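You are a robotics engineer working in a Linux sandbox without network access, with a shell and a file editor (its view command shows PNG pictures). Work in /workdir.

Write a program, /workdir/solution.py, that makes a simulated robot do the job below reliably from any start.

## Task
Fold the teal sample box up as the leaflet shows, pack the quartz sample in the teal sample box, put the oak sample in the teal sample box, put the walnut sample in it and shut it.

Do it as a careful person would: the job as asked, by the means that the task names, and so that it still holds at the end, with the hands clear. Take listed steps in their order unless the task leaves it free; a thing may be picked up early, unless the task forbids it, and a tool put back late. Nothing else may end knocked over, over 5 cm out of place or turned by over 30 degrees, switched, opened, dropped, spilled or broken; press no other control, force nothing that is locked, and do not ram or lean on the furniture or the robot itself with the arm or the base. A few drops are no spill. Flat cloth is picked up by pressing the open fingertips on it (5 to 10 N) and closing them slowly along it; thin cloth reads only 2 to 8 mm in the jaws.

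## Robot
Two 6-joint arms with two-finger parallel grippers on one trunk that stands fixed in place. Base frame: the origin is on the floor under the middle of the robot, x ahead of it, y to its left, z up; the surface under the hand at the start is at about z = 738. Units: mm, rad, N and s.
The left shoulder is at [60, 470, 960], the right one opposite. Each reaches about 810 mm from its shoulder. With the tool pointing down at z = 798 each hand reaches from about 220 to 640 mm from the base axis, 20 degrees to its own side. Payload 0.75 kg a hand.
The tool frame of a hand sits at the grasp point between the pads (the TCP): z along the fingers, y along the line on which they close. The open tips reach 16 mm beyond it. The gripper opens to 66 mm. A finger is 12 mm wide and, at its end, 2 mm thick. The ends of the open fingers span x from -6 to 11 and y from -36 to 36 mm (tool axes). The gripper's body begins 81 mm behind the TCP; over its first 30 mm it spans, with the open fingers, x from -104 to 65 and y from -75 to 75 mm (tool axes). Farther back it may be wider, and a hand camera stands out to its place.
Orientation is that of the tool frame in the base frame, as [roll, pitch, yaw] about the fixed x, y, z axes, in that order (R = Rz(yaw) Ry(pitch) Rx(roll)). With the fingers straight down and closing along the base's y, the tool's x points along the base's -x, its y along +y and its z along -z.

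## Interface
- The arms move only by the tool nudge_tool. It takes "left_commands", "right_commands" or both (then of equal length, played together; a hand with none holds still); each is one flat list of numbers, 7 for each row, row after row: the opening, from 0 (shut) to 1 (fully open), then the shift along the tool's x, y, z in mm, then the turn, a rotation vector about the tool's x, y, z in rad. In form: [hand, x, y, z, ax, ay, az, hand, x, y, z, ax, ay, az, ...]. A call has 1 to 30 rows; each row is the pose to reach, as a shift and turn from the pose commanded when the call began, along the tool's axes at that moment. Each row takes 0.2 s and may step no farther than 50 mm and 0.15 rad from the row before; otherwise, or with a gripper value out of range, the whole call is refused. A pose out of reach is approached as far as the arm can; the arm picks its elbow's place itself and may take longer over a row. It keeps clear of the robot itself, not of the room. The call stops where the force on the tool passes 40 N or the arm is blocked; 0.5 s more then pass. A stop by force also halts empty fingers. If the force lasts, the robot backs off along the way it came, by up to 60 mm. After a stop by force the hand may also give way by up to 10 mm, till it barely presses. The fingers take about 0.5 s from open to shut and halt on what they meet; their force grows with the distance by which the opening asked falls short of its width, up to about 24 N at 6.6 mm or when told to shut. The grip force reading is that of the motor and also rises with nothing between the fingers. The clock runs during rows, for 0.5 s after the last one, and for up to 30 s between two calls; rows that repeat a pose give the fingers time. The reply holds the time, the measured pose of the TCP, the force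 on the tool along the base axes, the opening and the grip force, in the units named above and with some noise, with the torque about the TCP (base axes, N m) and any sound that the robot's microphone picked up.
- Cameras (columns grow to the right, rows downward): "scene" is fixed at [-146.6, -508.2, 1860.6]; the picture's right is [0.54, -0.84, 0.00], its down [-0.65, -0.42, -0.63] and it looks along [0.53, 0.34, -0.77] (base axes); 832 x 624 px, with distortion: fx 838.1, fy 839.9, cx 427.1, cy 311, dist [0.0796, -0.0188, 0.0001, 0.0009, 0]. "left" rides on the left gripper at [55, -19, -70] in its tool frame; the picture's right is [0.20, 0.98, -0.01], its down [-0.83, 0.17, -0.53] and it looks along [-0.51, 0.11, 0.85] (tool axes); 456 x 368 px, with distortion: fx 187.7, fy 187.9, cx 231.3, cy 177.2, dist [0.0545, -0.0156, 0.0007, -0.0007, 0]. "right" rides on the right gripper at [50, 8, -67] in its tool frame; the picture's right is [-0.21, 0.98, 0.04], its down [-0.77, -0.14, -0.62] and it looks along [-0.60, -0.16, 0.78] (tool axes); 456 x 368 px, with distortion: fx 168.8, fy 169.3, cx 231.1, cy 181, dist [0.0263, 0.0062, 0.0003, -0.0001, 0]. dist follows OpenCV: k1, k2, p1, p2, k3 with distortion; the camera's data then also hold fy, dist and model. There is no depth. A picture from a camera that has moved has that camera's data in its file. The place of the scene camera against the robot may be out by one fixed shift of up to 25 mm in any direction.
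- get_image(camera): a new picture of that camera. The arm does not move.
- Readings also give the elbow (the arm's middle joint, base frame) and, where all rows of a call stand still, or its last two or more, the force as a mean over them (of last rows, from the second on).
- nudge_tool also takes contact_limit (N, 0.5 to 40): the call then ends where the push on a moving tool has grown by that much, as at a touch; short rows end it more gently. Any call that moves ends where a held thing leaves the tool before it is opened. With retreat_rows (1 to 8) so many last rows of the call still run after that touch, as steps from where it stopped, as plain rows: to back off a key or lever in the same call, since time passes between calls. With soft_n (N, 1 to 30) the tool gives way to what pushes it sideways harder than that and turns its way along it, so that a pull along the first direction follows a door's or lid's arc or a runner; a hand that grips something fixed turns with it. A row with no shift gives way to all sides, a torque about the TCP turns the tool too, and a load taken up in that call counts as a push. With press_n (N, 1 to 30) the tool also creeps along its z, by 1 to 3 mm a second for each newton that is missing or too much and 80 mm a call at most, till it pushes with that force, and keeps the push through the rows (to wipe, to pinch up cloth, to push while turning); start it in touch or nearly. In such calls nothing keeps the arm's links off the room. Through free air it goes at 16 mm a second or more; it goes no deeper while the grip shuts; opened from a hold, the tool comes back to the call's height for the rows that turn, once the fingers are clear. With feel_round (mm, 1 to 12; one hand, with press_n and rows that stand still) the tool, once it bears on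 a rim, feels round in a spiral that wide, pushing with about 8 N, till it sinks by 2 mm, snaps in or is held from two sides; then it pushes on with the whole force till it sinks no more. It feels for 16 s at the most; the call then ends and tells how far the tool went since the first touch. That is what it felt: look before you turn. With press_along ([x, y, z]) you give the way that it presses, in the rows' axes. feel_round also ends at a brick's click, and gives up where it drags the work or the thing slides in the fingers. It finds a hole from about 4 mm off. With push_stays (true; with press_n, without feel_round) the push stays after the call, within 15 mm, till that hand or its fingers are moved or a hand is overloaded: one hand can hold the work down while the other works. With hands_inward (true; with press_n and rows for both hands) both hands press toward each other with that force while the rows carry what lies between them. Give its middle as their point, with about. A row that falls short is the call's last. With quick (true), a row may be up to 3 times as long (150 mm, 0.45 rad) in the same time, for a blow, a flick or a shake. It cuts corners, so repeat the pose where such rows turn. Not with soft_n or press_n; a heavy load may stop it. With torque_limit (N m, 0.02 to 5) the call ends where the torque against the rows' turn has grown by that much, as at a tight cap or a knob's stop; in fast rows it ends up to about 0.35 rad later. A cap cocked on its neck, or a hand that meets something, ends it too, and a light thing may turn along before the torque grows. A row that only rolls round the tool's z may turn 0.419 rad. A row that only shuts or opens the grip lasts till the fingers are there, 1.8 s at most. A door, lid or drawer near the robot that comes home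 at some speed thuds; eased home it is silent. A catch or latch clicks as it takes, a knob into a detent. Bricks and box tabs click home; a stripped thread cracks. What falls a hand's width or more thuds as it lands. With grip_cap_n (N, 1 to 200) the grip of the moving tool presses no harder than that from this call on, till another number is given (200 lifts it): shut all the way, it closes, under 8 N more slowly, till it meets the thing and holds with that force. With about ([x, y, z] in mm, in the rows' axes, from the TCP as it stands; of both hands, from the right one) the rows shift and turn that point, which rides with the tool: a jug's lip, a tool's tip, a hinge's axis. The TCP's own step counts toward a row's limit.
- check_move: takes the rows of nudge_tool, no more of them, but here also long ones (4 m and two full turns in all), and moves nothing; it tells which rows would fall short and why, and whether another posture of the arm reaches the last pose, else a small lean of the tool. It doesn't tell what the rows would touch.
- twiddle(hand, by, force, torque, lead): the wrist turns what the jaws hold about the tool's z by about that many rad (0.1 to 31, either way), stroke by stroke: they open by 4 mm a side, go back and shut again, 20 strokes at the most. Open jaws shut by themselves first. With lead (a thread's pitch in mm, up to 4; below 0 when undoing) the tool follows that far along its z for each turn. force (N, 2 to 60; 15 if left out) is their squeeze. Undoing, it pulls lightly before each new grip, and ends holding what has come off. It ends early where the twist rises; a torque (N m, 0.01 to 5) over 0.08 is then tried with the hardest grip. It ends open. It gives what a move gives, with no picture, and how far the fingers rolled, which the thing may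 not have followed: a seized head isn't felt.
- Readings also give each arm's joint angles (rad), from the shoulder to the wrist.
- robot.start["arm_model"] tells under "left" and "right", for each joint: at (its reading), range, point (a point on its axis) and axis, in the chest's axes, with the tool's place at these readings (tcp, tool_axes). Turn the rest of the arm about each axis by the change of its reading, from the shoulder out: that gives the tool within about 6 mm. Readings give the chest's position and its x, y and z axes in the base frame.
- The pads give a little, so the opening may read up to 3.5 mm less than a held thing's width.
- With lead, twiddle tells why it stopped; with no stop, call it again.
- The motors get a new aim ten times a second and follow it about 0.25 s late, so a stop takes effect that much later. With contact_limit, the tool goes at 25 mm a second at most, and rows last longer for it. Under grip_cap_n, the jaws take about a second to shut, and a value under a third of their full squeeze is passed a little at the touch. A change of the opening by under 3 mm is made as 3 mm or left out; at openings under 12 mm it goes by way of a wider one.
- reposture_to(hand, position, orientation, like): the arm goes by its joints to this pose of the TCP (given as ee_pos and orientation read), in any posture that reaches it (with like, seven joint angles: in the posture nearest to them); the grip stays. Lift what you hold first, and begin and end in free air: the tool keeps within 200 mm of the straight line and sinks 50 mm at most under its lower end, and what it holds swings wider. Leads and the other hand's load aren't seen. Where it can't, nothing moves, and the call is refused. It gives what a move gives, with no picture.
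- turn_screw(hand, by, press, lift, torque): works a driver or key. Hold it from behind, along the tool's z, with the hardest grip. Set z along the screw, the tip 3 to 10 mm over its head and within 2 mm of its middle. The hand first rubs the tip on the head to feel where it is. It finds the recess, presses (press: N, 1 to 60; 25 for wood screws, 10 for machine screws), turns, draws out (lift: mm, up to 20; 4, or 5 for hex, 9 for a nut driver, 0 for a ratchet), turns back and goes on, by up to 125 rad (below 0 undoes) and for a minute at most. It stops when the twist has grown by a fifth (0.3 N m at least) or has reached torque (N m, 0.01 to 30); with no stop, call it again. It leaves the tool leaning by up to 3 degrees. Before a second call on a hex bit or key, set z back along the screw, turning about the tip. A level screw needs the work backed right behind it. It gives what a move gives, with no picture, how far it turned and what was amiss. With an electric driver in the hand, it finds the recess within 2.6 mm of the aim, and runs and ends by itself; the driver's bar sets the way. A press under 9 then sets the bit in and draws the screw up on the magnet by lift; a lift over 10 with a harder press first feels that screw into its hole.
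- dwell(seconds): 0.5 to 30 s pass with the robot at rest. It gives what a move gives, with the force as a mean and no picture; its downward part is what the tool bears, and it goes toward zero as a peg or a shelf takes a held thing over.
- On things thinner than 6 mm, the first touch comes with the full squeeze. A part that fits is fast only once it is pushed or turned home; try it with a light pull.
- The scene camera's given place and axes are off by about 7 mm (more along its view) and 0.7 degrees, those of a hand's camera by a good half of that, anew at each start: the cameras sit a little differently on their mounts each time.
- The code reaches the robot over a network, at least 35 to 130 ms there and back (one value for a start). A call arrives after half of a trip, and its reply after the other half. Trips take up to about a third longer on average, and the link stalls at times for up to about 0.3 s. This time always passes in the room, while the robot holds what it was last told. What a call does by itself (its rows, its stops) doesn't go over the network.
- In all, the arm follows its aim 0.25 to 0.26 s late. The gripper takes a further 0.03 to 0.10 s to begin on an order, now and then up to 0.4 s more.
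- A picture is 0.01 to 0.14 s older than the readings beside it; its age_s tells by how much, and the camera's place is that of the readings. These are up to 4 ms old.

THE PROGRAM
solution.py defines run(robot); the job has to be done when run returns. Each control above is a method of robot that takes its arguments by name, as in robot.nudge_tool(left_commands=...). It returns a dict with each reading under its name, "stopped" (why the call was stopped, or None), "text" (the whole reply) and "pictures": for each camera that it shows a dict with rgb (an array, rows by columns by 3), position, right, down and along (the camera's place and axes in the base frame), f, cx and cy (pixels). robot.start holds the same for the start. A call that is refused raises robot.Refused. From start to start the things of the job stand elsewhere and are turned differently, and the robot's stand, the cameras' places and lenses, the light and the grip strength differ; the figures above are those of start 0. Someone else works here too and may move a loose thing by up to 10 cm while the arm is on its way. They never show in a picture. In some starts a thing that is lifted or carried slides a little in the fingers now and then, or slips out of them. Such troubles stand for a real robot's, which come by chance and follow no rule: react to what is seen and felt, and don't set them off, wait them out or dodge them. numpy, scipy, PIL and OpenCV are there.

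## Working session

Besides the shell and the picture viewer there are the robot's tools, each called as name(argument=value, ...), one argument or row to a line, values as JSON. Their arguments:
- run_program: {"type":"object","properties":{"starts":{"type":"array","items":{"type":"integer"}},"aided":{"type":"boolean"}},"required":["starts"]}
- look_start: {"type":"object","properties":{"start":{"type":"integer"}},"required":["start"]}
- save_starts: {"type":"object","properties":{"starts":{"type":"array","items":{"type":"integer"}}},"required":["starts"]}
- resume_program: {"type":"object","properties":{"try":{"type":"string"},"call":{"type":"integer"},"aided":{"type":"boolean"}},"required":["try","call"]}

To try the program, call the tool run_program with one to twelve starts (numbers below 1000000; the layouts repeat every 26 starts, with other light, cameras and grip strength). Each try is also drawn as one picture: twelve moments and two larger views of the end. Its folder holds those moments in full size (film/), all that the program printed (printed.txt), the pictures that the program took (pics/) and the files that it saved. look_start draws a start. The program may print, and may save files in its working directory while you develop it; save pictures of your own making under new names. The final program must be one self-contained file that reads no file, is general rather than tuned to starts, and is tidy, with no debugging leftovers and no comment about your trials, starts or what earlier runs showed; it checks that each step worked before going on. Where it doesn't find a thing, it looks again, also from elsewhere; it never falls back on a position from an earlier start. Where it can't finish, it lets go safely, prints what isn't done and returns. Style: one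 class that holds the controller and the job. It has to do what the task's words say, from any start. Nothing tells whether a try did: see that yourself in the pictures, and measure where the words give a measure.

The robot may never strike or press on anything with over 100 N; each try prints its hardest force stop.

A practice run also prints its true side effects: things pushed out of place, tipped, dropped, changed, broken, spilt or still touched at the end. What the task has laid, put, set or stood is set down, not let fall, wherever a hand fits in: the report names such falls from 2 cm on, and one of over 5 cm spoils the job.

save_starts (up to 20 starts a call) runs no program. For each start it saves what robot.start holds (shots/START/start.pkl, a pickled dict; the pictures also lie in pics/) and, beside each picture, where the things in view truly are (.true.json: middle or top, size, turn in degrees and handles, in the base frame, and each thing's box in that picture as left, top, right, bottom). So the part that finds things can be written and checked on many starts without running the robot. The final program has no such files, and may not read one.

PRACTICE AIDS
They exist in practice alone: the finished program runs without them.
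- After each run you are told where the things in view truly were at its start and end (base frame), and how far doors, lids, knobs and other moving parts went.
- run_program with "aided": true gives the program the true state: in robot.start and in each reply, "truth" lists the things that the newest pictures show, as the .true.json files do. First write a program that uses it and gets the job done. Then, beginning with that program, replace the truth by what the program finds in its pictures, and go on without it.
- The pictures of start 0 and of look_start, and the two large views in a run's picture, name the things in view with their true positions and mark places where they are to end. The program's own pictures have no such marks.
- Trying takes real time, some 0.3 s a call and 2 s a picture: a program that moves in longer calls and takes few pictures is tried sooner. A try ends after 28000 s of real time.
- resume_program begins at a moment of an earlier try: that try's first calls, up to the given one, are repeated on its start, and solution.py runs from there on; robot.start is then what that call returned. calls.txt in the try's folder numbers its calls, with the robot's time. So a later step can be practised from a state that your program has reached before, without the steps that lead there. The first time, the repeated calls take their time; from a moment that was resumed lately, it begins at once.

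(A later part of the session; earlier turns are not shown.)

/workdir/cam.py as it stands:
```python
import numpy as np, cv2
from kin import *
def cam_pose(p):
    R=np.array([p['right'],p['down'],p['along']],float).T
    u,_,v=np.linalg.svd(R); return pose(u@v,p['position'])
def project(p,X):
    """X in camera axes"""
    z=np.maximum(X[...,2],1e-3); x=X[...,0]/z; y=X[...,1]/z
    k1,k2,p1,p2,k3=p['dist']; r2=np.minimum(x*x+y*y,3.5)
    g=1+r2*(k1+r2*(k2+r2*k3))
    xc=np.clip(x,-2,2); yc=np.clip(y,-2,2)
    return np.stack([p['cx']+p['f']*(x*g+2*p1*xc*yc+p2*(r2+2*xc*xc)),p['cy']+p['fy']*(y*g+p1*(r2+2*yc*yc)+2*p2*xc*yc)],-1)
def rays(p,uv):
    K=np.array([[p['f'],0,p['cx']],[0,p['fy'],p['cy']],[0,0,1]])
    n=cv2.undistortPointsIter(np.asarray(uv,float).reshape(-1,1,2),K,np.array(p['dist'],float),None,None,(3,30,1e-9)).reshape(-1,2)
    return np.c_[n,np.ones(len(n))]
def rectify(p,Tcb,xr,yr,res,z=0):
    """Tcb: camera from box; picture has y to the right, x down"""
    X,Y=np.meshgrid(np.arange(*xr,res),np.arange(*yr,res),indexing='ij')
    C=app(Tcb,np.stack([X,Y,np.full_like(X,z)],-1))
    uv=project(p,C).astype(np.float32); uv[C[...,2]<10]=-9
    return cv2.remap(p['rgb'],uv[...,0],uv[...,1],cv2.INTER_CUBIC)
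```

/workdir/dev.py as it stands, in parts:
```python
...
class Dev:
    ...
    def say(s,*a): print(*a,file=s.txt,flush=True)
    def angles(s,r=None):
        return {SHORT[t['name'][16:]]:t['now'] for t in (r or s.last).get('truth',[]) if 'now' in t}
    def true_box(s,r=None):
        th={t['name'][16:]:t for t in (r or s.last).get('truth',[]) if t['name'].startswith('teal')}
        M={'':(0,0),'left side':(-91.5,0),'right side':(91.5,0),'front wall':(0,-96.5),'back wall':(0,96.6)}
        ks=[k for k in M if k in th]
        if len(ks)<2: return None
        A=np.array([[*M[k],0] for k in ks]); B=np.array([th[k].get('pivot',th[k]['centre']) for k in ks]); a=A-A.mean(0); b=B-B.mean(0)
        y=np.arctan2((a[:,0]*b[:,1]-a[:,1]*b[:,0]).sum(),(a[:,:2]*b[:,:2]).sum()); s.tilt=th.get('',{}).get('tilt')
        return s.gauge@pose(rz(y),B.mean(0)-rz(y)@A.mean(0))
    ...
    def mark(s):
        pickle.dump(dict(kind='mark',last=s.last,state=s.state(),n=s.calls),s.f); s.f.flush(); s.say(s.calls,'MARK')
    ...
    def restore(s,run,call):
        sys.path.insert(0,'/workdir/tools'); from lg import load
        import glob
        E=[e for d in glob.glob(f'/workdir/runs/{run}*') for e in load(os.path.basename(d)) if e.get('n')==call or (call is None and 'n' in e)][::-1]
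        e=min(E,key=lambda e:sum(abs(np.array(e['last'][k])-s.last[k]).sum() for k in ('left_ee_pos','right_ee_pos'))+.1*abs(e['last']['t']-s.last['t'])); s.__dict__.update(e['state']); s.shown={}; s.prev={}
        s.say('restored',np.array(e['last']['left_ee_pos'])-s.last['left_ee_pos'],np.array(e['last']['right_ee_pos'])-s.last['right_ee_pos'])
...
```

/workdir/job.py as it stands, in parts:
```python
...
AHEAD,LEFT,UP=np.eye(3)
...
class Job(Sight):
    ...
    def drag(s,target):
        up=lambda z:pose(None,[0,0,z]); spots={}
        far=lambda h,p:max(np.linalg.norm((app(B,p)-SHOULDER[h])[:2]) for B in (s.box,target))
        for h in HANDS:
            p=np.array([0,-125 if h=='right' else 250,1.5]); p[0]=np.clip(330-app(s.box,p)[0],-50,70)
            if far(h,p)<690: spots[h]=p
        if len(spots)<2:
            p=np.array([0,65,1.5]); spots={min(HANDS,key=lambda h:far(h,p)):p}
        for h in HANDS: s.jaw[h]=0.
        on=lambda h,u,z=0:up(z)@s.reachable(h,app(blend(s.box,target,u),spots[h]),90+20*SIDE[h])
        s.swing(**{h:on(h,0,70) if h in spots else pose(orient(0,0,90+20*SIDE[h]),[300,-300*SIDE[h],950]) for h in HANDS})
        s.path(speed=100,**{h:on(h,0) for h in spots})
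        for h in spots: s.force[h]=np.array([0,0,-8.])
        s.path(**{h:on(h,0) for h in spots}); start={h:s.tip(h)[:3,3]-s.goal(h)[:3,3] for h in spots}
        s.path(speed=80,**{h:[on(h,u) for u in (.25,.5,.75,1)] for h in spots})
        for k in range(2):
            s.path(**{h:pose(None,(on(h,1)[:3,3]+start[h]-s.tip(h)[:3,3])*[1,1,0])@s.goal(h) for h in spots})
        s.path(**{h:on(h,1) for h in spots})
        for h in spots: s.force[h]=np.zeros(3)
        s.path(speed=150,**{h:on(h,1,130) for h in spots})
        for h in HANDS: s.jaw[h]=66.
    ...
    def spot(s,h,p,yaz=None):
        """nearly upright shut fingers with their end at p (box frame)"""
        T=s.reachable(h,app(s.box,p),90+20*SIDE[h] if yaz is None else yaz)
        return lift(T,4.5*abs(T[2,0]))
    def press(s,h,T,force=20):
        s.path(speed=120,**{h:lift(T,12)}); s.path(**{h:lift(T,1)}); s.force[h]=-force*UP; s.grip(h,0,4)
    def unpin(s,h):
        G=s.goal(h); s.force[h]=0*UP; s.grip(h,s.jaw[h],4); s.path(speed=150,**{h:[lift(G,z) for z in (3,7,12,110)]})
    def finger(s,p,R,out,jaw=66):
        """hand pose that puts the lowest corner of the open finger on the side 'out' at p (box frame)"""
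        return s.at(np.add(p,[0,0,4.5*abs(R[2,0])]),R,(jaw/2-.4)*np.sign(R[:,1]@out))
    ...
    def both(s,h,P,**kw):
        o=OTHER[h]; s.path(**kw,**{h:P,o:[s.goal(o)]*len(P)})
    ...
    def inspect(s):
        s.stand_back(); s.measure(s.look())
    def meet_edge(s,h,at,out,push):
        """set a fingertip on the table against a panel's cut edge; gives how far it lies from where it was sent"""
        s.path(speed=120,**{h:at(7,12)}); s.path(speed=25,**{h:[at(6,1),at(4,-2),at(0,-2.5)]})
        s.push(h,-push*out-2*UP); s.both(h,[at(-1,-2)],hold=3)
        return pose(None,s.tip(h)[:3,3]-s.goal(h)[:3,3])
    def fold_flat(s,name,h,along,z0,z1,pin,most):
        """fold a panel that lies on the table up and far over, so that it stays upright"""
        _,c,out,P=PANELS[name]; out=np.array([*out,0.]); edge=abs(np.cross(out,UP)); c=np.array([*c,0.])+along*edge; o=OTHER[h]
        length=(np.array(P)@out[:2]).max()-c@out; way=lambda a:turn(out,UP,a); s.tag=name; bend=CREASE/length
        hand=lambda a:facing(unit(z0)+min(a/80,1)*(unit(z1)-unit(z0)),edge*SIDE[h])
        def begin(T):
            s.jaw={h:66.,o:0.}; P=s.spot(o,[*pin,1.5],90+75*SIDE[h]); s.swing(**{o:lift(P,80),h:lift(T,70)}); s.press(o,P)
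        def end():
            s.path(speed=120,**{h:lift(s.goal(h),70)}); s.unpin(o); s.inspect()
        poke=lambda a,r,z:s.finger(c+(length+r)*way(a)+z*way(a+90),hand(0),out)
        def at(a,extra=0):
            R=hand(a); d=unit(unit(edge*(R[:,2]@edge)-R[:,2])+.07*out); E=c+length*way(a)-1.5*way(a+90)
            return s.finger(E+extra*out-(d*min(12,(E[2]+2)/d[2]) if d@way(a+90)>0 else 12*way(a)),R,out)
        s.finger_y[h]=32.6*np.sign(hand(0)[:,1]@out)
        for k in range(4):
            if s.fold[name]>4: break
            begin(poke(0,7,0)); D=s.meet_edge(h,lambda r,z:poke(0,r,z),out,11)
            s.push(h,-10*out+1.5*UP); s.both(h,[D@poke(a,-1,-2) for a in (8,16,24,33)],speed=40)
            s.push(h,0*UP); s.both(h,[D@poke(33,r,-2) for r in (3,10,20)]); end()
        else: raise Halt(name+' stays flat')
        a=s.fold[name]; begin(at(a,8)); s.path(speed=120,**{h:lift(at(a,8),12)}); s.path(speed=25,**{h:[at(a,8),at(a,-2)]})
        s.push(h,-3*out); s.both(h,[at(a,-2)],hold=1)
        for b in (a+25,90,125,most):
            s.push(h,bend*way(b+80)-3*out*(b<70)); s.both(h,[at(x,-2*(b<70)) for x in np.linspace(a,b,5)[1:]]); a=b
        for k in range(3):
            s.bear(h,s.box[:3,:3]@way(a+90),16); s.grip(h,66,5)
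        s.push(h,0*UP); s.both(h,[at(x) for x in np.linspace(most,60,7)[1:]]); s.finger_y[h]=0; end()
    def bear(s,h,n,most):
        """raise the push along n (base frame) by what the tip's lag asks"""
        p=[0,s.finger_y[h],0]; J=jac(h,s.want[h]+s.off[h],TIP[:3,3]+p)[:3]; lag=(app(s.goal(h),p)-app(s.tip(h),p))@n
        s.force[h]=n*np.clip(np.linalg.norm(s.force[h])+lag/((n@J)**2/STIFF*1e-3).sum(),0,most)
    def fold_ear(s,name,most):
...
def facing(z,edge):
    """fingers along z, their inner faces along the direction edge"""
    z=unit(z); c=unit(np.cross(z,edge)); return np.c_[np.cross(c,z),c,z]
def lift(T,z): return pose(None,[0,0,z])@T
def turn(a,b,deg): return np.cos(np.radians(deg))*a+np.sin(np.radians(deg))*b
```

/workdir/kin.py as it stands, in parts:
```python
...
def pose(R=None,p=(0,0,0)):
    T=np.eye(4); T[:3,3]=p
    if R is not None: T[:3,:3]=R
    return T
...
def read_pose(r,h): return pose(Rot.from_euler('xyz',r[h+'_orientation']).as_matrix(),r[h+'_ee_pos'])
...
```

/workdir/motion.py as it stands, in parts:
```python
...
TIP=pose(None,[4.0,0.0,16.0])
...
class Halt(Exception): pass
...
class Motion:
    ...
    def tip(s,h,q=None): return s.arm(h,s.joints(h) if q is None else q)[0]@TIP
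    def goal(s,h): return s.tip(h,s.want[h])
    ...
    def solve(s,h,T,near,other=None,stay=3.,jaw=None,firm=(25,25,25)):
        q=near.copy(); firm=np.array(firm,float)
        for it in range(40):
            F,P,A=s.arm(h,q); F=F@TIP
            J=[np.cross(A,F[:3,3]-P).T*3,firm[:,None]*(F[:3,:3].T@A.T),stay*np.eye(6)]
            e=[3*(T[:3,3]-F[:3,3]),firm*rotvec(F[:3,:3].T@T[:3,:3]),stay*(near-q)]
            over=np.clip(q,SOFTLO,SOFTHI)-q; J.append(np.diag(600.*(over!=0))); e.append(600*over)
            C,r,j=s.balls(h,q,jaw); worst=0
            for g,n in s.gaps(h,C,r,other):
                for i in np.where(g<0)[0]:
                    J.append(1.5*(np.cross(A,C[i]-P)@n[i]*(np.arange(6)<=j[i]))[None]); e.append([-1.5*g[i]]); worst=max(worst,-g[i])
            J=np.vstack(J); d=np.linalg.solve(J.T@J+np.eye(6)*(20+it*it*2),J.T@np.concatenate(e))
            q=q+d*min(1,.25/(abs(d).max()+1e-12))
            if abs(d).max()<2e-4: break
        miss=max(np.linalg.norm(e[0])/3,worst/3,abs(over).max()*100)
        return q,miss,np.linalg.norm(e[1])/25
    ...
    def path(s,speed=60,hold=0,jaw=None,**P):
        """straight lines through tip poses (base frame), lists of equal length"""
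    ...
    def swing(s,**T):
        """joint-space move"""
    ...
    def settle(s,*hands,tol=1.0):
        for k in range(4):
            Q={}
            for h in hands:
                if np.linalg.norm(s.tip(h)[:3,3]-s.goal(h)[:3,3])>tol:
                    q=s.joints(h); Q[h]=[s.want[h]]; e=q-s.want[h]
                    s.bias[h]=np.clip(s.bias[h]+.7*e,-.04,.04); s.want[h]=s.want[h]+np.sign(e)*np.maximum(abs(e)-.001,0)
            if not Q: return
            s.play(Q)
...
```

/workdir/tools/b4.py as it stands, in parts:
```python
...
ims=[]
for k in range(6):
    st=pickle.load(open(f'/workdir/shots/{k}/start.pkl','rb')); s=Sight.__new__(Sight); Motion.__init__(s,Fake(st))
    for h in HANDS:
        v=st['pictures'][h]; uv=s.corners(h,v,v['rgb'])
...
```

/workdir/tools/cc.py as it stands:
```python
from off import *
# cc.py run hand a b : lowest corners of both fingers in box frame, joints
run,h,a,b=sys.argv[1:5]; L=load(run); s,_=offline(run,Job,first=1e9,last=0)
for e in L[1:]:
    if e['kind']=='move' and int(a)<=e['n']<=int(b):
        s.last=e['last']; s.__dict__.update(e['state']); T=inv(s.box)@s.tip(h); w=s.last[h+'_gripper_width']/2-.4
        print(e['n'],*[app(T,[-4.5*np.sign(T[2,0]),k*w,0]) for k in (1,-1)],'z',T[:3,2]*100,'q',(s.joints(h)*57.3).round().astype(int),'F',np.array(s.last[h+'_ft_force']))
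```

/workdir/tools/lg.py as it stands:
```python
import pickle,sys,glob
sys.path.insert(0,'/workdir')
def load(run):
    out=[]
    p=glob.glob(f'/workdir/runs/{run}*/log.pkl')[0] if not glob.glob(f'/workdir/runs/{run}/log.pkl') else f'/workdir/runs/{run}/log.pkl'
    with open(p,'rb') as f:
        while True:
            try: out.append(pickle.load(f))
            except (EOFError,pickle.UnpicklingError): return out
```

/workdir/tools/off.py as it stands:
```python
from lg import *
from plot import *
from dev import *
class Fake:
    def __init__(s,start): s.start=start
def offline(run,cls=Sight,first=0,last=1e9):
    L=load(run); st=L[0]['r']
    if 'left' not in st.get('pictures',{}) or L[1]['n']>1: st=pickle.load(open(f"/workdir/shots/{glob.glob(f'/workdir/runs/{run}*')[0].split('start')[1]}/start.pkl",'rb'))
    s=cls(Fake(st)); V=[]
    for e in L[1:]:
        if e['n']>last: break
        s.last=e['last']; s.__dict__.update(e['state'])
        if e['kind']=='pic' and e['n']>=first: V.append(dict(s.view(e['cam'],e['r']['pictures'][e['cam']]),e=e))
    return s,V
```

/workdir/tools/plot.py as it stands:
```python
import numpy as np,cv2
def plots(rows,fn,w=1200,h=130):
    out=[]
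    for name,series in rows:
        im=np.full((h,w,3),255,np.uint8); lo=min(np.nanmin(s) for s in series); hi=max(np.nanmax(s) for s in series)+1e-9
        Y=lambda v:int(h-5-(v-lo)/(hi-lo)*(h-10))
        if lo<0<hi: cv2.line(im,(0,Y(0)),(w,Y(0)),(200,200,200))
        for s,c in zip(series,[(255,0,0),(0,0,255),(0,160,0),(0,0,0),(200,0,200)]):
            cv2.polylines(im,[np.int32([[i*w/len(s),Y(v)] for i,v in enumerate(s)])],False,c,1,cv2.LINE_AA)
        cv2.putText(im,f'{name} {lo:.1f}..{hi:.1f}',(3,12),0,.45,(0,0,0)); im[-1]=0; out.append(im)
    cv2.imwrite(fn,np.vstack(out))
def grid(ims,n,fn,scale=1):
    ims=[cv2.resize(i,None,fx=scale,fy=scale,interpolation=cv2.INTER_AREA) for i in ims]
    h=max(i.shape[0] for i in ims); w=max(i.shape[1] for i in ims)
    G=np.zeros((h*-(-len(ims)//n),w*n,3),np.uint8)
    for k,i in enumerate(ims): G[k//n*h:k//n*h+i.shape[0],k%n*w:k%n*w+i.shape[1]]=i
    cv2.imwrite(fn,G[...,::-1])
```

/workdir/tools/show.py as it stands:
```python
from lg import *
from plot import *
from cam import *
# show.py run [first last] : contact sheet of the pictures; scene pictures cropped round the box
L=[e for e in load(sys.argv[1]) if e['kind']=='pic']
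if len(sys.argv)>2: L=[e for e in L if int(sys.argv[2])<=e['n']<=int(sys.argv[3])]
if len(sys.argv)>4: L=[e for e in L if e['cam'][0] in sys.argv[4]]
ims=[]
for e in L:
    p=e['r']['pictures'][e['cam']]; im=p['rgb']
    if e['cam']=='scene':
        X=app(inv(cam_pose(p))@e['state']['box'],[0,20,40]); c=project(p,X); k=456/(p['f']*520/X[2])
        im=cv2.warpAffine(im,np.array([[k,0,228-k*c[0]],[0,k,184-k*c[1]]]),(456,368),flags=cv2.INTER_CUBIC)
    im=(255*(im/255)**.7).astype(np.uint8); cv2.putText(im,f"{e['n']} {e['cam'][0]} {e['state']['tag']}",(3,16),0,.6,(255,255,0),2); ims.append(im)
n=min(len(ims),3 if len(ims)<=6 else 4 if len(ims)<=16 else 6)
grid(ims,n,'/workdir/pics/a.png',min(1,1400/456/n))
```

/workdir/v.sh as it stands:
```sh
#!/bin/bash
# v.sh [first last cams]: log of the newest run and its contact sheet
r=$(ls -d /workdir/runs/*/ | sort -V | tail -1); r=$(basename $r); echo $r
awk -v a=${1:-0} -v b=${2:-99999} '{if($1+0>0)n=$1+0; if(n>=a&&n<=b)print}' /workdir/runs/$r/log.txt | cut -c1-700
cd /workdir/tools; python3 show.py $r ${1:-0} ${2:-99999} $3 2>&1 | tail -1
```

```bash
cd /workdir
python3 - <<'E'
t=open('/workdir/motion.py').read()
t=t.replace("""            J=[np.cross(A,F[:3,3]-P).T*3,""","""            J=[np.cross(A,app(F,work)-P).T*3,""").replace("e=[3*(T[:3,3]-F[:3,3]),","e=[3*(app(T,work)-app(F,work)),").replace("q=near.copy(); firm=np.array(firm,float)","q=near.copy(); firm=np.array(firm,float); work=[0,s.finger_y[h],0]")
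open('/workdir/motion.py','w').write(t)
t=open('/workdir/job.py').read()
t=t.replace("        return pose(None,s.tip(h)[:3,3]-s.goal(h)[:3,3])","        return pose(None,-s.lag(h))")
t=t.replace("""        p=[0,s.finger_y[h],0]; J=jac(h,s.want[h]+s.off[h],TIP[:3,3]+p)[:3]; lag=(app(s.goal(h),p)-app(s.tip(h),p))@n""","""        J=jac(h,s.want[h]+s.off[h],TIP[:3,3]+[0,s.finger_y[h],0])[:3]; lag=s.lag(h)@n""")
t=t.replace("    def bear(","""    def lag(s,h):
        p=[0,s.finger_y[h],0]; return app(s.goal(h),p)-app(s.tip(h),p)
    def bring(s,x,y):
        for k in range(4):
            target=pose(None,[x,y,s.box[2,3]]); D=inv(target)@s.box
            if abs(D[0,3])<8 and abs(D[1,3])<14 and abs(D[1,0])<.05: return
            s.tag='bring'; s.drag(target); s.inspect()
        raise Halt('box does not slide')
    def bear(""")
t=t.replace("""        for k in range(4):
            if s.fold[name]>4: break
            begin""","""        for k in range(6):
            if s.fold[name]>4: break
            begin""").replace("        else: raise Halt(name+' stays flat')","        if s.fold[name]<=4: raise Halt(name+' stays flat')")
t=t.replace("        s.finger_y[h]=32.6*np.sign(hand(0)[:,1]@out)\n","").replace("            s.jaw={h:66.,o:0.}; P=","            s.finger_y[h]=32.6*np.sign(hand(0)[:,1]@out); s.jaw={h:66.,o:0.}; P=").replace("s.finger_y[h]=0; end()","end()").replace("s.unpin(o); s.inspect()","s.finger_y[h]=0.; s.unpin(o); s.inspect()")
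t=t.replace("p=np.array([0,-125 if h=='right' else 250,1.5])","p=np.array([0,(-125 if s.fold['Rs']<20 else -55) if h=='right' else 250,1.5])").replace("np.clip(330-app(s.box,p)[0],-50,70)","np.clip(330-app(s.box,p)[0],-25,70)")
open('/workdir/job.py','w').write(t)
E
cat > solution.py <<'E'
import sys; sys.path.insert(0,'/workdir')
from dev import *
@guarded
def run(s):
    s.restore('034',110); s.quiet=2; s.bring(440,0)
    s.fold_flat('Ls','right',-60,(.42,0,-.9),(0,.1,-1),(50,-15),156); s.mark()
    s.fold_ear('Rfe',158); s.mark()
    s.fold_ear('Lfe',158); s.mark()
E
```

```text
(no output)
```

resume_program(
  try="034_start19",
  call=110,
  aided=true,
)

```text
start 19: the program ran to its end; ended at 377 s after 121 calls; force stops 0; side effects: none; picture: runs/035_start19/film.png
truly, at the start (base frame, mm): teal sample box middle [288.0, -67.0, 750.0], turned 15.0 degrees; quartz sample middle [581.0, -213.0, 759.0], turned -159.0 degrees; teal sample box inside top [288.0, -65.0, 752.0], turned 15.0 degrees; oak sample middle [245.0, -330.0, 759.0], turned 161.0 degrees; walnut sample middle [474.0, -443.0, 759.0], turned 27.0 degrees; teal sample box right side middle [402.0, -37.0, 750.0], turned to 0.0 degrees (shut 90.0, open 0.0); teal sample box right back ear middle [370.0, 81.0, 750.0], turned to 0.0 degrees (shut 90.0, open 0.0); teal sample box back wall middle [257.0, 51.0, 750.0], turned to -0.0 degrees (shut 90.0, open 0.0); teal sample box right front ear middle [433.0, -156.0, 750.0], turned to -0.0 degrees (shut 90.0, open 0.0); teal sample box front wall middle [319.0, -185.0, 750.0], turned to -0.0 degrees (shut 90.0, open 0.0); teal sample box left side middle [175.0, -97.0, 750.0], turned to 0.0 degrees (shut 90.0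, open 0.0); teal sample box right lid wing middle [330.0, 195.0, 750.0], turned to 0.0 degrees (shut 90.0, open 0.0); teal sample box wall top middle [327.0, -213.0, 750.0], turned to -0.0 degrees (shut 90.0, open 0.0); teal sample box lid middle [227.0, 165.0, 750.0], turned to 0.0 degrees (shut 90.0, open 0.0); teal sample box inner wall middle [334.0, -241.0, 750.0], turned to 0.0 degrees (shut 90.0, open 0.0); teal sample box left front ear middle [206.0, -215.0, 750.0], turned to -0.0 degrees (shut 90.0, open 0.0)
truly, at the end (base frame, mm): teal sample box middle [435.0, -3.0, 750.0], turned -1.0 degrees; quartz sample middle [581.0, -213.0, 759.0], turned -159.0 degrees; teal sample box inside top [435.0, -1.0, 752.0], turned -1.0 degrees; oak sample middle [245.0, -330.0, 759.0], turned 161.0 degrees; walnut sample middle [474.0, -443.0, 759.0], turned 27.0 degrees; teal sample box front wall middle [434.0, -125.0, 750.0], turned to 0.0 degrees (shut 90.0, open 0.0); teal sample box wall top middle [433.0, -154.0, 750.0], turned to 0.2 degrees (shut 90.0, open 0.0); teal sample box back wall middle [436.0, 119.0, 750.0], turned to -0.0 degrees (shut 90.0, open 0.0); teal sample box lid middle [438.0, 236.0, 750.0], turned to 0.0 degrees (shut 90.0, open 0.0); teal sample box inner wall middle [433.0, -183.0, 751.0], turned to -0.0 degrees (shut 90.0, open 0.0); teal sample box left front ear middle [317.0, -124.0, 750.0], turned to 0.0 degrees (shut 90.0, open 0.0); teal sample box right back ear middle [541.0, 115.0, 775.0], turned to -24.3 degrees (shut 90.0, open 0.0); teal sample box left back ear middle [319.0, 120.0, 750.0], turned to 0.1 degrees (shut 90.0, open 0.0); teal sample box left lid wing middle [331.0, 241.0, 750.0], turned to 0.1 degrees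 (shut 90.0, open 0.0); teal sample box right side middle [528.0, -4.0, 776.0], turned to 85.9 degrees (shut 90.0, open 0.0); teal sample box left side middle [318.0, -2.0, 750.0], turned to 0.1 degrees (shut 90.0, open 0.0)
truly, parts that move: teal sample box right side turns from 90 (shut) to 0 (open) degrees: 0 at the start, 0 to 153.6 on the way, 85.9 at the end; teal sample box right back ear turns from 90 (shut) to 0 (open) degrees: 0 at the start, -54.2 to 0 on the way, -24.3 at the end; teal sample box back wall turns from 90 (shut) to 0 (open) degrees: -0 at the start, -0 to -0 on the way, -0 at the end; teal sample box right front ear turns from 90 (shut) to 0 (open) degrees: -0 at the start, -50.9 to -0 on the way, -23.1 at the end; teal sample box front wall turns from 90 (shut) to 0 (open) degrees: -0 at the start, -0 to 0.1 on the way, 0 at the end; teal sample box left side turns from 90 (shut) to 0 (open) degrees: 0 at the start, 0 to 0.1 on the way, 0.1 at the end; teal sample box right lid wing turns from 90 (shut) to 0 (open) degrees: 0 at the start, 0 to 0.1 on the way, 0 at the end; teal sample box wall top turns from 90 (shut) to 0 (open) degrees: -0 at the start, -0 to 0.2 on the way, 0.2 at the end
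```

```bash
cd /workdir && ./v.sh
```

```text
035_start19
restored [0.  0.  0.1] [0.2 0.2 0.1]
111 bring L(-25 250 70.6|-0 0 -1|w0 F7) R(-24 -56 72.1|1 -1 1|w0 F10) Rs=86 Rfe=-23
114 bring L(-15 256 1.5|-4 -2 0|w0 F19) R(3 -41 3.1|-12 4 2|w0 F25) bx=16 by=6
115 bring L(-10 258 1.7|-4 -4 0|w0 F19) R(11 -40 3.0|-17 10 2|w0 F21) bx=22 by=8
116 bring L(-9 257 1.9|-4 -6 0|w0 F10) R(17 -44 3.1|-17 12 2|w0 F13) byaw=2
119 bring L(-20 155 150.5|0 0 0|w66 F6) R(-18 -96 151.9|2 -1 2|w66 F10) Rbe=-24
   fold {'Rs': 86, 'Rfe': -23, 'Rbe': -24} box [428.7  -2.1 748.7] -2.6
123 bring L(-25 250 71.2|0 -0 -0|w0 F4) R(-24 -55 71.6|1 -0 0|w0 F12) bx=0 by=0 byaw=-0
126 bring L(-24 252 1.6|1 1 0|w0 F7) R(-19 -51 3.2|-8 2 2|w0 F24) bx=4 by=3
127 bring L(-24 253 1.6|2 4 0|w0 F5) R(-14 -49 3.1|-12 6 2|w0 F22) bx=8 by=5
   fold {'Rs': 86, 'Rfe': -23, 'Rbe': -24} box [436.6   2.7 748.7] -1.4
135 Ls L(51 -16 81.7|1 -1 -1|w0 F13) R(-118 -60 84.2|2 0 0|w66 F8) bx=0 by=-0
141 Ls L(46 -11 1.5|-4 4 -2|w0 F28) R(-113 -56 15.1|-1 4 3|w66 F13) bx=-2 by=2
145 Ls L(48 -15 2.4|-2 -0 -1|w0 F11) bx=1 by=-2
   fold {'Rs': 86, 'Rfe': -23, 'Rbe': -24} box [437.9   0.9 748.7] -1.2
151 Ls L(49 -15 82.3|-1 0 -0|w0 F13) R(-118 -59 84.9|2 1 1|w66 F5) by=0
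154 Ls L(48 -13 1.9|-2 2 -2|w0 F28) bx=-1
157 Ls L(45 -10 1.5|-5 5 -2|w0 F26) R(-114 -57 15.2|-2 3 3|w66 F16) by=2
161 Ls L(49 -16 2.7|-1 -1 -1|w0 F3) bx=2 by=-2
   fold {'Rs': 86, 'Rfe': -23, 'Rbe': -24} box [439.1  -0.3 748.7] -1.2
167 Ls L(51 -16 82.0|1 -1 -1|w0 F14) R(-120 -63 81.2|0 -3 -3|w66 F3) bx=0
170 Ls L(49 -13 2.0|-1 2 -2|w0 F26) by=1
173 Ls L(46 -10 1.6|-4 5 -2|w0 F28) R(-114 -56 15.4|-2 4 4|w66 F17) bx=-2
174 Ls L(45 -10 1.9|-5 5 -2|w0 F28) R(-81 -67 49.5|26 -10 7|w66 F5) by=3
177 Ls L(48 -15 2.5|-2 -0 -1|w0 F7) bx=1 by=-1
   fold {'Rs': 86, 'Rfe': -23, 'Rbe': -24} box [439.7  -1.3 748.7] -1.0
186 Ls L(49 -12 2.0|-1 3 -2|w0 F23) bx=-2 by=2
193 Ls L(49 -15 2.2|-1 0 -1|w0 F10) bx=0 by=-1
   fold {'Rs': 86, 'Rfe': -23, 'Rbe': -24} box [440.1  -2.4 748.7] -1.1
202 Ls L(50 -13 2.1|-0 2 -2|w0 F23) bx=-2 by=1
206 Ls L(46 -10 1.8|-4 5 -2|w0 F30) R(-81 -68 50.4|27 -10 7|w66 F5) bx=-4 by=3
209 Ls L(49 -15 2.3|-1 0 -1|w0 F14) R(-123 -55 127.9|2 3 3|w66 F6) bx=-1 by=-0
   fold {'Rs': 86, 'Rfe': -23, 'Rbe': -24} box [439.7  -2.7 748.7] -0.9
222 Ls R(-80 -65 50.5|26 -8 8|w66 F6) by=2
225 Ls L(49 -15 2.6|-1 0 -1|w0 F8) bx=2 by=-3
   fold {'Rs': 86, 'Rfe': -23, 'Rbe': -24} box [441.3  -6.  748.7] -0.9
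9999 EXC Halt('Ls stays flat') [('run', 6), ('fold_flat', 81)]
```

```bash
cd /workdir && cat > solution.py <<'E'
import sys; sys.path.insert(0,'/workdir')
from dev import *
@guarded
def run(s):
    s.restore('035',134); s.quiet=True; h='right'; o='left'; out=-AHEAD; c=np.array([-91.5,-60,0]); way=lambda a:turn(out,UP,a); first=True
    for down,push in ((2,11),(7,11),(2,7)):
      for ly in (0,-25):
        for lx in (0,8,16,25):
            R=facing([np.tan(np.radians(lx)),np.tan(np.radians(ly)),-1],LEFT)
            poke=lambda a,r,z:s.finger(c+(51+r)*way(a)+z*way(a+90),R,out)
            s.finger_y[h]=32.6*np.sign(R[:,1]@out)
            if first:
                s.jaw={h:66.,o:0.}; P=s.spot(o,[50,10,1.5],165); s.swing(**{o:lift(P,80),h:lift(poke(0,7,0),70)}); s.press(o,P); first=False
            s.box=s.true_box()
            def corner():
                T=inv(s.true_box())@s.tip(h); return app(T,[-4.5*np.sign(T[2,0]),s.finger_y[h],0])
            try:
                s.path(speed=120,**{h:poke(0,7,12)}); s.path(speed=25,**{h:[poke(0,6,1),poke(0,4,-2),poke(0,0,-2.5)]}); c0=corner()
                s.push(h,-push*out-down*UP); s.both(h,[poke(0,-1,-2)],hold=3); D=pose(None,-s.lag(h)); c1=corner(); A=[s.angles()['Ls']]
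                s.push(h,-(push-1)*out+1.5*UP)
                for a in (3,8,14): s.both(h,[D@poke(a,-1,-2)],speed=40); A.append(s.angles()['Ls'])
                s.say(s.calls,down,push,lx,ly,c0,c1,corner(),A)
            except Halt: s.force[o]=-20*UP
            s.push(h,0*UP); s.both(h,[poke(20,r,0) for r in (3,10)],hold=2)
E
```

```text
(no output)
```

resume_program(
  try="035_start19",
  call=134,
  aided=true,
)

```text
start 19: the program ran to its end; ended at 418 s after 172 calls; force stops 0; side effects: sample box is still touched; picture: runs/036_start19/film.png
truly, at the start (base frame, mm): teal sample box middle [288.0, -67.0, 750.0], turned 15.0 degrees; quartz sample middle [581.0, -213.0, 759.0], turned -159.0 degrees; teal sample box inside top [288.0, -65.0, 752.0], turned 15.0 degrees; oak sample middle [245.0, -330.0, 759.0], turned 161.0 degrees; walnut sample middle [474.0, -443.0, 759.0], turned 27.0 degrees; teal sample box right side middle [402.0, -37.0, 750.0], turned to 0.0 degrees (shut 90.0, open 0.0); teal sample box right back ear middle [370.0, 81.0, 750.0], turned to 0.0 degrees (shut 90.0, open 0.0); teal sample box back wall middle [257.0, 51.0, 750.0], turned to -0.0 degrees (shut 90.0, open 0.0); teal sample box right front ear middle [433.0, -156.0, 750.0], turned to -0.0 degrees (shut 90.0, open 0.0); teal sample box front wall middle [319.0, -185.0, 750.0], turned to -0.0 degrees (shut 90.0, open 0.0); teal sample box left side middle [175.0, -97.0, 750.0], turned to 0.0 degrees (shut 90.0, open 0.0); teal sample box right lid wing middle [330.0, 195.0, 750.0], turned to 0.0 degrees (shut 90.0, open 0.0); teal sample box wall top middle [327.0, -213.0, 750.0], turned to -0.0 degrees (shut 90.0, open 0.0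); teal sample box lid middle [227.0, 165.0, 750.0], turned to 0.0 degrees (shut 90.0, open 0.0); teal sample box inner wall middle [334.0, -241.0, 750.0], turned to 0.0 degrees (shut 90.0, open 0.0); teal sample box left front ear middle [206.0, -215.0, 750.0], turned to -0.0 degrees (shut 90.0, open 0.0)
truly, at the end (base frame, mm): teal sample box middle [430.0, 12.0, 750.0], turned -1.0 degrees; quartz sample middle [581.0, -213.0, 759.0], turned -159.0 degrees; teal sample box inside top [430.0, 14.0, 752.0], turned -1.0 degrees; oak sample middle [245.0, -330.0, 759.0], turned 161.0 degrees; walnut sample middle [474.0, -443.0, 759.0], turned 27.0 degrees; teal sample box right side middle [524.0, 10.0, 776.0], turned to 86.0 degrees (shut 90.0, open 0.0); teal sample box left side middle [313.0, 15.0, 751.0], turned to 0.5 degrees (shut 90.0, open 0.0); teal sample box left front ear middle [310.0, -107.0, 751.0], turned to 0.0 degrees (shut 90.0, open 0.0); teal sample box back wall middle [434.0, 135.0, 750.0], turned to 0.0 degrees (shut 90.0, open 0.0); teal sample box right back ear middle [538.0, 129.0, 775.0], turned to -24.3 degrees (shut 90.0, open 0.0); teal sample box front wall middle [427.0, -110.0, 750.0], turned to 0.0 degrees (shut 90.0, open 0.0); teal sample box right front ear middle [532.0, -110.0, 775.0], turned to -23.0 degrees (shut 90.0, open 0.0); teal sample box wall top middle [427.0, -139.0, 750.0], turned to 0.2 degrees (shut 90.0, open 0.0); teal sample box inner wall middle [426.0, -167.0, 751.0], turned to -0.0 degrees (shut 90.0, open 0.0); teal sample box left back ear middle [317.0, 137.0, 751.0], turned to 0.0 degrees (shut 90.0, open 0.0); teal sample box lid middle [437.0, 252.0, 750.0], turned to -0.0 degrees (shut 90.0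, open 0.0)
truly, parts that move: teal sample box right side turns from 90 (shut) to 0 (open) degrees: 0 at the start, 0 to 86.3 on the way, 86 at the end; teal sample box right back ear turns from 90 (shut) to 0 (open) degrees: 0 at the start, -24.4 to 0 on the way, -24.3 at the end; teal sample box back wall turns from 90 (shut) to 0 (open) degrees: -0 at the start, -0 to -0 on the way, 0 at the end; teal sample box right front ear turns from 90 (shut) to 0 (open) degrees: -0 at the start, -23 to -0 on the way, -23 at the end; teal sample box front wall turns from 90 (shut) to 0 (open) degrees: -0 at the start, -0 to 0.1 on the way, 0 at the end; teal sample box left side turns from 90 (shut) to 0 (open) degrees: 0 at the start, 0 to 11.9 on the way, 0.5 at the end; teal sample box right lid wing turns from 90 (shut) to 0 (open) degrees: 0 at the start, 0 to 0 on the way, 0 at the end; teal sample box wall top turns from 90 (shut) to 0 (open) degrees: -0 at the start, -0 to 0.2 on the way, 0.2 at the end
```

```bash
cd /workdir && ./v.sh
```

```text
036_start19
restored [-0.2  0.1 -0.2] [0.  0.  0.1]
144 2 11 0 0 [-146.3  -62.7    3.2] [-140.8  -59.3    2.5] [-109.3  -62.6   20.1] [0.0, -0.0, 0.0, 0.0]
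151 2 11 8 0 [-145.7  -54.6    0.7] [-140.8  -62.1    0.7] [-140.6  -52.2    9.4] [-0.0, 2.0, 4.0, 10.0]
158 2 11 16 0 [-145.4  -52.6    1.1] [-140.9  -61.2    1.1] [-140.4  -61.7   10.1] [-0.0, 1.1, 4.7, 10.3]
165 2 11 25 0 [-146.6  -54.     1.2] [-141.5  -52.8    1.1] [-140.5  -52.5   10.9] [-0.0, 2.0, 6.1, 11.3]
172 2 11 0 -25 [-146.3  -54.6    1.5] [-140.6  -52.7    1.5] [-108.5  -60.9   16.3] [-0.0, 3.2, 0.4, 0.4]
179 2 11 8 -25 [-147.   -56.1    0.9] [-140.9  -54.2    0.7] [-140.3  -54.1    9.1] [0.3, 1.4, 4.9, 9.9]
186 2 11 16 -25 [-146.8  -55.4    1.1] [-141.   -53.2    1.1] [-140.1  -53.3   10.1] [0.0, 1.7, 4.6, 10.1]
193 2 11 25 -25 [-146.8  -56.8    1.2] [-140.9  -53.5    1.3] [-140.3  -53.3    9.7] [-0.0, 3.1, 4.9, 9.0]
200 7 11 0 0 [-147.3  -54.1    3. ] [-141.1  -59.1    2.4] [-108.6  -61.2   20. ] [0.0, 0.0, 0.0, 0.0]
207 7 11 8 0 [-146.3  -53.8    0.9] [-140.9  -61.7    0.8] [-140.5  -61.3    8.4] [-0.0, 1.4, 3.4, 8.9]
214 7 11 16 0 [-146.1  -55.2    1.1] [-142.8  -53.3    1.1] [-140.8  -61.9    9.2] [0.0, 0.6, 5.2, 9.1]
221 7 11 25 0 [-146.2  -54.5    1.1] [-141.8  -52.5    1.4] [-140.8  -52.6   10.2] [-0.0, 1.2, 5.7, 10.4]
228 7 11 0 -25 [-146.8  -54.1    1.2] [-140.8  -51.6    1.1] [-139.9  -51.7   11.7] [-0.0, 3.0, 5.1, 11.9]
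235 7 11 8 -25 [-145.8  -54.6    0.7] [-142.2  -52.6    0.9] [-140.1  -51.8    9.8] [0.0, 2.0, 4.6, 10.2]
242 7 11 16 -25 [-146.3  -54.5    1.1] [-142.8  -52.5    1.1] [-140.1  -52.1   10.7] [0.1, 2.7, 5.0, 10.8]
249 7 11 25 -25 [-147.2  -54.4    1.5] [-143.1  -52.3    1.4] [-111.5  -60.1   19.4] [0.1, 3.8, 4.9, -0.0]
256 2 7 0 0 [-147.2  -54.     3.1] [-141.6  -60.2    2.6] [-121.9  -61.2   18.7] [0.0, -0.0, -0.0, -0.0]
263 2 7 8 0 [-144.7  -62.9    0.7] [-141.1  -62.1    0.9] [-130.8  -61.3   16.1] [-0.0, 2.1, 3.9, -0.0]
270 2 7 16 0 [-146.   -53.8    0.9] [-141.1  -61.5    1.1] [-119.7  -66.6   18.4] [-0.0, 1.8, 5.8, 0.2]
277 2 7 25 0 [-146.6  -54.4    1.2] [-141.8  -53.1    1.2] [-122.6  -56.6   18.5] [0.1, 2.2, 5.7, 0.1]
284 2 7 0 -25 [-146.6  -53.2    0.8] [-141.1  -51.4    1.3] [-118.8  -56.5   15.5] [0.1, 1.5, 7.3, 0.1]
291 2 7 8 -25 [-145.8  -55.     0.9] [-144.6  -53.9    0.8] [-123.2  -59.1   17.2] [0.1, 3.8, 6.2, 0.4]
298 2 7 16 -25 [-146.4  -55.8    1.3] [-141.   -53.7    1.2] [-128.   -54.5   16.4] [0.4, 3.7, 5.0, 0.0]
305 2 7 25 -25 [-145.6  -55.4    1.5] [-140.8  -55.4    1.3] [-120.   -59.9   17.9] [-0.0, 2.5, 5.5, 0.5]
ZeroDivisionError: float division by zero
```

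```bash
cd /workdir
python3 - <<'E'
t=open('/workdir/job.py').read()
t=t.replace("""s.path(speed=25,**{h:[at(6,1),at(4,-2),at(0,-2.5)]})
        s.push(h,-push*out-2*UP); s.both(h,[at(-1,-2)],hold=3)""","""s.path(speed=25,**{h:[at(6,1),at(5,-2)]})
        s.push(h,-4*UP); s.both(h,[at(2,-2)],hold=1); s.push(h,-push*out-3*UP); s.both(h,[at(-1,-2)],hold=3)""")
t=t.replace("z*way(a+90),hand(0),out)","z*way(a+90),hand(35),out)").replace("out,11)","out,12)").replace("s.push(h,-10*out+1.5*UP)","s.push(h,-11*out+1.5*UP)")
open('/workdir/job.py','w').write(t)
E
cat > solution.py <<'E'
import sys; sys.path.insert(0,'/workdir')
from dev import *
@guarded
def run(s):
    s.restore('035',134); s.quiet=2
    s.fold_flat('Ls','right',-60,(.42,-.15,-.9),(0,0,-1),(50,-10),156); s.mark()
    s.fold_ear('Rfe',158); s.mark()
    s.fold_ear('Lfe',158); s.mark()
E
```

```text
(no output)
```

resume_program(
  try="035_start19",
  call=134,
  aided=true,
)

```text
start 19: the program ran to its end; ended at 344 s after 103 calls; force stops 0; side effects: none; picture: runs/037_start19/film.png
truly, at the start (base frame, mm): teal sample box middle [288.0, -67.0, 750.0], turned 15.0 degrees; quartz sample middle [581.0, -213.0, 759.0], turned -159.0 degrees; teal sample box inside top [288.0, -65.0, 752.0], turned 15.0 degrees; oak sample middle [245.0, -330.0, 759.0], turned 161.0 degrees; walnut sample middle [474.0, -443.0, 759.0], turned 27.0 degrees; teal sample box right side middle [402.0, -37.0, 750.0], turned to 0.0 degrees (shut 90.0, open 0.0); teal sample box right back ear middle [370.0, 81.0, 750.0], turned to 0.0 degrees (shut 90.0, open 0.0); teal sample box back wall middle [257.0, 51.0, 750.0], turned to -0.0 degrees (shut 90.0, open 0.0); teal sample box right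 front ear middle [433.0, -156.0, 750.0], turned to -0.0 degrees (shut 90.0, open 0.0); teal sample box front wall middle [319.0, -185.0, 750.0], turned to -0.0 degrees (shut 90.0, open 0.0); teal sample box left side middle [175.0, -97.0, 750.0], turned to 0.0 degrees (shut 90.0, open 0.0); teal sample box right lid wing middle [330.0, 195.0, 750.0], turned to 0.0 degrees (shut 90.0, open 0.0); teal sample box wall top middle [327.0, -213.0, 750.0], turned to -0.0 degrees (shut 90.0, open 0.0); teal sample box lid middle [227.0, 165.0, 750.0], turned to 0.0 degrees (shut 90.0, open 0.0); teal sample box inner wall middle [334.0, -241.0, 750.0], turned to 0.0 degrees (shut 90.0, open 0.0); teal sample box left front ear middle [206.0, -215.0, 750.0], turned to -0.0 degrees (shut 90.0, open 0.0)
truly, at the end (base frame, mm): teal sample box middle [428.0, 1.0, 750.0], turned -1.0 degrees; quartz sample middle [581.0, -213.0, 759.0], turned -159.0 degrees; teal sample box inside top [428.0, 3.0, 752.0], turned -1.0 degrees; oak sample middle [245.0, -330.0, 759.0], turned 161.0 degrees; walnut sample middle [474.0, -443.0, 759.0], turned 27.0 degrees; teal sample box front wall middle [426.0, -121.0, 750.0], turned to 0.0 degrees (shut 90.0, open 0.0); teal sample box wall top middle [425.0, -150.0, 750.0], turned to 0.2 degrees (shut 90.0, open 0.0); teal sample box back wall middle [431.0, 123.0, 750.0], turned to -0.0 degrees (shut 90.0, open 0.0); teal sample box inner wall middle [424.0, -179.0, 751.0], turned to -0.0 degrees (shut 90.0, open 0.0); teal sample box lid middle [434.0, 240.0, 750.0], turned to 0.0 degrees (shut 90.0, open 0.0); teal sample box right back ear middle [536.0, 118.0, 775.0], turned to -24.3 degrees (shut 90.0, open 0.0); teal sample box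 left front ear middle [309.0, -119.0, 750.0], turned to 0.0 degrees (shut 90.0, open 0.0); teal sample box left back ear middle [314.0, 125.0, 750.0], turned to 0.0 degrees (shut 90.0, open 0.0); teal sample box left lid wing middle [327.0, 246.0, 750.0], turned to 0.1 degrees (shut 90.0, open 0.0); teal sample box right side middle [522.0, -1.0, 776.0], turned to 85.9 degrees (shut 90.0, open 0.0); teal sample box right lid wing middle [541.0, 241.0, 750.0], turned to 0.0 degrees (shut 90.0, open 0.0)
truly, parts that move: teal sample box right side turns from 90 (shut) to 0 (open) degrees: 0 at the start, 0 to 86.1 on the way, 85.9 at the end; teal sample box right back ear turns from 90 (shut) to 0 (open) degrees: 0 at the start, -24.4 to 0 on the way, -24.3 at the end; teal sample box back wall turns from 90 (shut) to 0 (open) degrees: -0 at the start, -0 to -0 on the way, -0 at the end; teal sample box right front ear turns from 90 (shut) to 0 (open) degrees: -0 at the start, -23.1 to -0 on the way, -23.1 at the end; teal sample box front wall turns from 90 (shut) to 0 (open) degrees: -0 at the start, -0 to -0 on the way, 0 at the end; teal sample box left side turns from 90 (shut) to 0 (open) degrees: 0 at the start, 0 to 0.3 on the way, 0.2 at the end; teal sample box right lid wing turns from 90 (shut) to 0 (open) degrees: 0 at the start, 0 to 0 on the way, 0 at the end; teal sample box wall top turns from 90 (shut) to 0 (open) degrees: -0 at the start, -0 to 0.2 on the way, 0.2 at the end
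```

```bash
cd /workdir && ./v.sh
```

```text
037_start19
restored [-0.1  0.1 -0.3] [0.2 0.  0. ]
135 Ls L(49 -12 81.6|-1 -2 -1|w0 F13) R(-116 -60 78.2|2 0 -0|w66 F9) Rs=86 Rfe=-23 Rbe=-24 bx=8 by=5
142 Ls L(44 -6 1.4|-6 4 -2|w0 F28) R(-105 -58 9.7|5 2 3|w66 F17) bx=3 by=9
146 Ls L(48 -12 2.6|-2 -2 -1|w0 F3) bx=8 by=4
   fold {'Rs': 86, 'Rfe': -23, 'Rbe': -24} box [436.6   1.2 748.7] -1.5
152 Ls L(50 -12 81.9|0 -2 -1|w0 F13) R(-117 -61 79.1|1 -1 1|w66 F9) bx=0 by=0
159 Ls L(44 -5 1.5|-6 5 -2|w0 F27) R(-113 -54 9.3|-3 6 3|w66 F20) bx=-4 by=4
163 Ls L(48 -11 2.2|-2 -1 -1|w0 F14) R(-122 -55 120.9|2 0 3|w66 F4) bx=1 by=-2
   fold {'Rs': 86, 'Rfe': -23, 'Rbe': -24} box [437.7  -0.5 748.7] -1.5
172 Ls L(50 -8 2.0|-0 2 -2|w0 F24) by=1
174 Ls R(-115 -59 9.4|0 1 3|w66 F11) bx=-1
176 Ls L(46 -5 1.5|-4 5 -2|w0 F29) R(-113 -57 9.3|-3 3 3|w66 F24) bx=-3 by=3
180 Ls L(49 -10 2.3|-1 0 -1|w0 F5) bx=0 by=-1
   fold {'Rs': 86, 'Rfe': -23, 'Rbe': -24} box [437.7  -1.7 748.7] -1.5
189 Ls L(49 -9 2.2|-1 1 -1|w0 F26) by=1
193 Ls L(45 -5 1.6|-5 5 -2|w0 F28) R(-114 -56 9.3|-4 4 3|w66 F23) bx=-5 by=4
197 Ls L(49 -11 2.4|-1 -1 -1|w0 F6) bx=-0 by=-1
   fold {'Rs': 86, 'Rfe': -23, 'Rbe': -24} box [437.3  -2.9 748.7] -1.5
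206 Ls L(48 -9 2.1|-2 1 -1|w0 F24) by=1
210 Ls L(45 -5 1.5|-5 5 -2|w0 F28) R(-113 -56 9.1|-4 4 3|w66 F26) bx=-4 by=4
214 Ls L(48 -10 2.4|-2 0 -1|w0 F11) bx=-1 by=0
   fold {'Rs': 86, 'Rfe': -23, 'Rbe': -24} box [436.1  -2.4 748.7] -1.7
227 Ls L(45 -5 1.6|-5 5 -2|w0 F28) R(-114 -57 9.2|-4 3 3|w66 F27) bx=-5 by=4
231 Ls L(48 -10 2.4|-2 -0 -1|w0 F5) R(-123 -58 120.2|1 -0 2|w66 F5) bx=-1 by=-0
   fold {'Rs': 86, 'Rfe': -23, 'Rbe': -24} box [434.6  -2.  748.7] -1.4
9999 EXC Halt('Ls stays flat') [('run', 6), ('fold_flat', 81)]
```

```bash
cd /workdir/tools && python3 cc.py 037_start19 right 190 195; python3 cc.py 036_start19 right 152 158; python3 - <<'E'
from off import *
for run,a,b in (('037_start19',190,195),('036_start19',152,158)):
  s,_=offline(run,Job,first=1e9,last=0)
  for e in load(run)[1:]:
    if e['kind']=='move' and a<=e['n']<=b:
        st=e['state']; T=st['cmd']['right']; M=read_pose(e['last'],'right'); print(e['n'],e['last']['t'],T[:3,3]-M[:3,3],st['pushing']['right'],st['lean']['right'],st['finger_y'])
E
```

```text
190 [-85.2 -55.4  27. ] [-148.3  -55.7   11.7] z [ 23.5  -9.5 -96.7] q [ 64  39  87 -17  56 169] F [-0.5  1.   3.4]
191 [-83.5 -54.5  16.6] [-146.7  -55.2    1. ] z [ 24.1  -8.6 -96.7] q [ 64  40  88 -18  54 169] F [-0.5  0.3 10.3]
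192 [-83.6 -52.9  16.5] [-146.9  -54.7    0.9] z [ 24.1  -8.5 -96.7] q [ 64  40  87 -18  54 168] F [ -9.  -12.3  16.1]
193 [-82.6 -50.8  16.9] [-145.8  -53.     1. ] z [ 24.5  -7.9 -96.6] q [ 64  40  87 -18  54 168] F [-16.5  -9.3  12.3]
194 [-41.5 -65.3  53.4] [-103.9  -61.8   35.5] z [ 27.1  -7.2 -96. ] q [ 60  37  85 -19  56 168] F [ 0.1  0.5 -5.4]
195 [-91.1 -52.9  58.1] [-154.2  -52.9   42.4] z [ 24.1  -8.3 -96.7] q [ 65  35  87 -17  59 169] F [ 4.2  8.  -3.7]
152 [-83.4 -62.8  31.8] [-147.7  -62.7   22.7] z [ 14.1   0.  -99. ] q [ 61  37  88  -9  53 160] F [ 5.   7.8 -5.1]
153 [-86.1 -53.9  29.6] [-149.1  -54.1   13.9] z [ 24.2  -0.3 -97. ] q [ 64  37  91 -17  49 169] F [ 4.2  8.1 -3.7]
154 [-82.7 -51.4  19.1] [-145.4  -52.6    1.1] z [ 27.6   0.3 -96.1] q [ 64  38  92 -20  47 171] F [ -5.9 -11.    9.5]
155 [-78.3 -60.6  19.4] [-140.9  -61.2    1.1] z [ 28.1   0.6 -96. ] q [ 64  38  91 -20  46 171] F [-14.8  -8.2   7.7]
156 [-78.4 -60.7  20.2] [-141.   -61.2    2. ] z [ 27.9   0.3 -96. ] q [ 64  38  91 -20  47 171] F [-10.2  -1.6  -7.3]
157 [-78.5 -51.1  23.3] [-141.1  -52.2    5.1] z [ 28.    0.4 -96. ] q [ 64  38  91 -20  47 170] F [-9.8 -0.8 -7.9]
158 [-77.9 -60.   28.3] [-140.5  -60.9   10.1] z [ 27.9   0.7 -96. ] q [ 64  37  91 -20  47 170] F [-9.3  0.  -8.7]
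190 281.3 [-0.5  1.1  2.2] [0. 0. 0.] [ 0.4  1.   1.  -1.  -1.   1. ] {'left': 0.0, 'right': np.float64(-32.6)}
191 282.8 [ 1.8  1.1 -0.1] [0. 0. 0.] [-1.   1.   0.4 -1.  -1.   1. ] {'left': 0.0, 'right': np.float64(-32.6)}
192 283.8 [ 5.1  1.  -1.7] [ 0.  0. -4.] [-1.  1. -1. -1. -1. -1.] {'left': 0.0, 'right': np.float64(-32.6)}
193 285.2 [ 37.6 -11.3   4.2] [12.  -0.3 -3. ] [-1.   1.  -1.  -1.  -0.3 -1. ] {'left': 0.0, 'right': np.float64(-32.6)}
194 286.9 [ 1.4  9.3 19.6] [11.  -0.3  1.5] [-1. -1. -1.  1.  1. -1.] {'left': 0.0, 'right': np.float64(-32.6)}
195 288.1 [-1.2  4.3 13.9] [0. 0. 0.] [ 1. -1.  1.  1.  1.  1.] {'left': 0.0, 'right': np.float64(-32.6)}
152 225.8 [ 0.3  3.3 14.6] [0. 0. 0.] [ 1. -1.  1.  1.  1.  1.] {'left': 0.0, 'right': np.float64(-32.6)}
153 226.8 [ 1.7  4.9 14.6] [0. 0. 0.] [ 1. -1.  1. -1. -1.  1.] {'left': 0.0, 'right': np.float64(-32.6)}
154 228.5 [6.9 1.7 1.7] [0. 0. 0.] [-1.  1. -1. -1. -1.  1.] {'left': 0.0, 'right': np.float64(-32.6)}
155 229.9 [30.4 -9.9  5.6] [11.  -0.2 -2. ] [-1.   0.9 -1.  -1.  -0.2  0.3] {'left': 0.0, 'right': np.float64(-32.6)}
156 231.0 [30.2  1.1 28.1] [10.  -0.2  1.5] [ 0.5 -1.  -1.   1.   1.  -1. ] {'left': 0.0, 'right': np.float64(-32.6)}
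157 231.8 [30.6  0.5 29.3] [10.  -0.2  1.5] [ 0.3 -1.  -1.   1.   1.  -1. ] {'left': 0.0, 'right': np.float64(-32.6)}
158 232.7 [31.9 -0.5 29.5] [10.  -0.2  1.5] [-0.6 -1.  -1.   1.   1.  -1. ] {'left': 0.0, 'right': np.float64(-32.6)}
```

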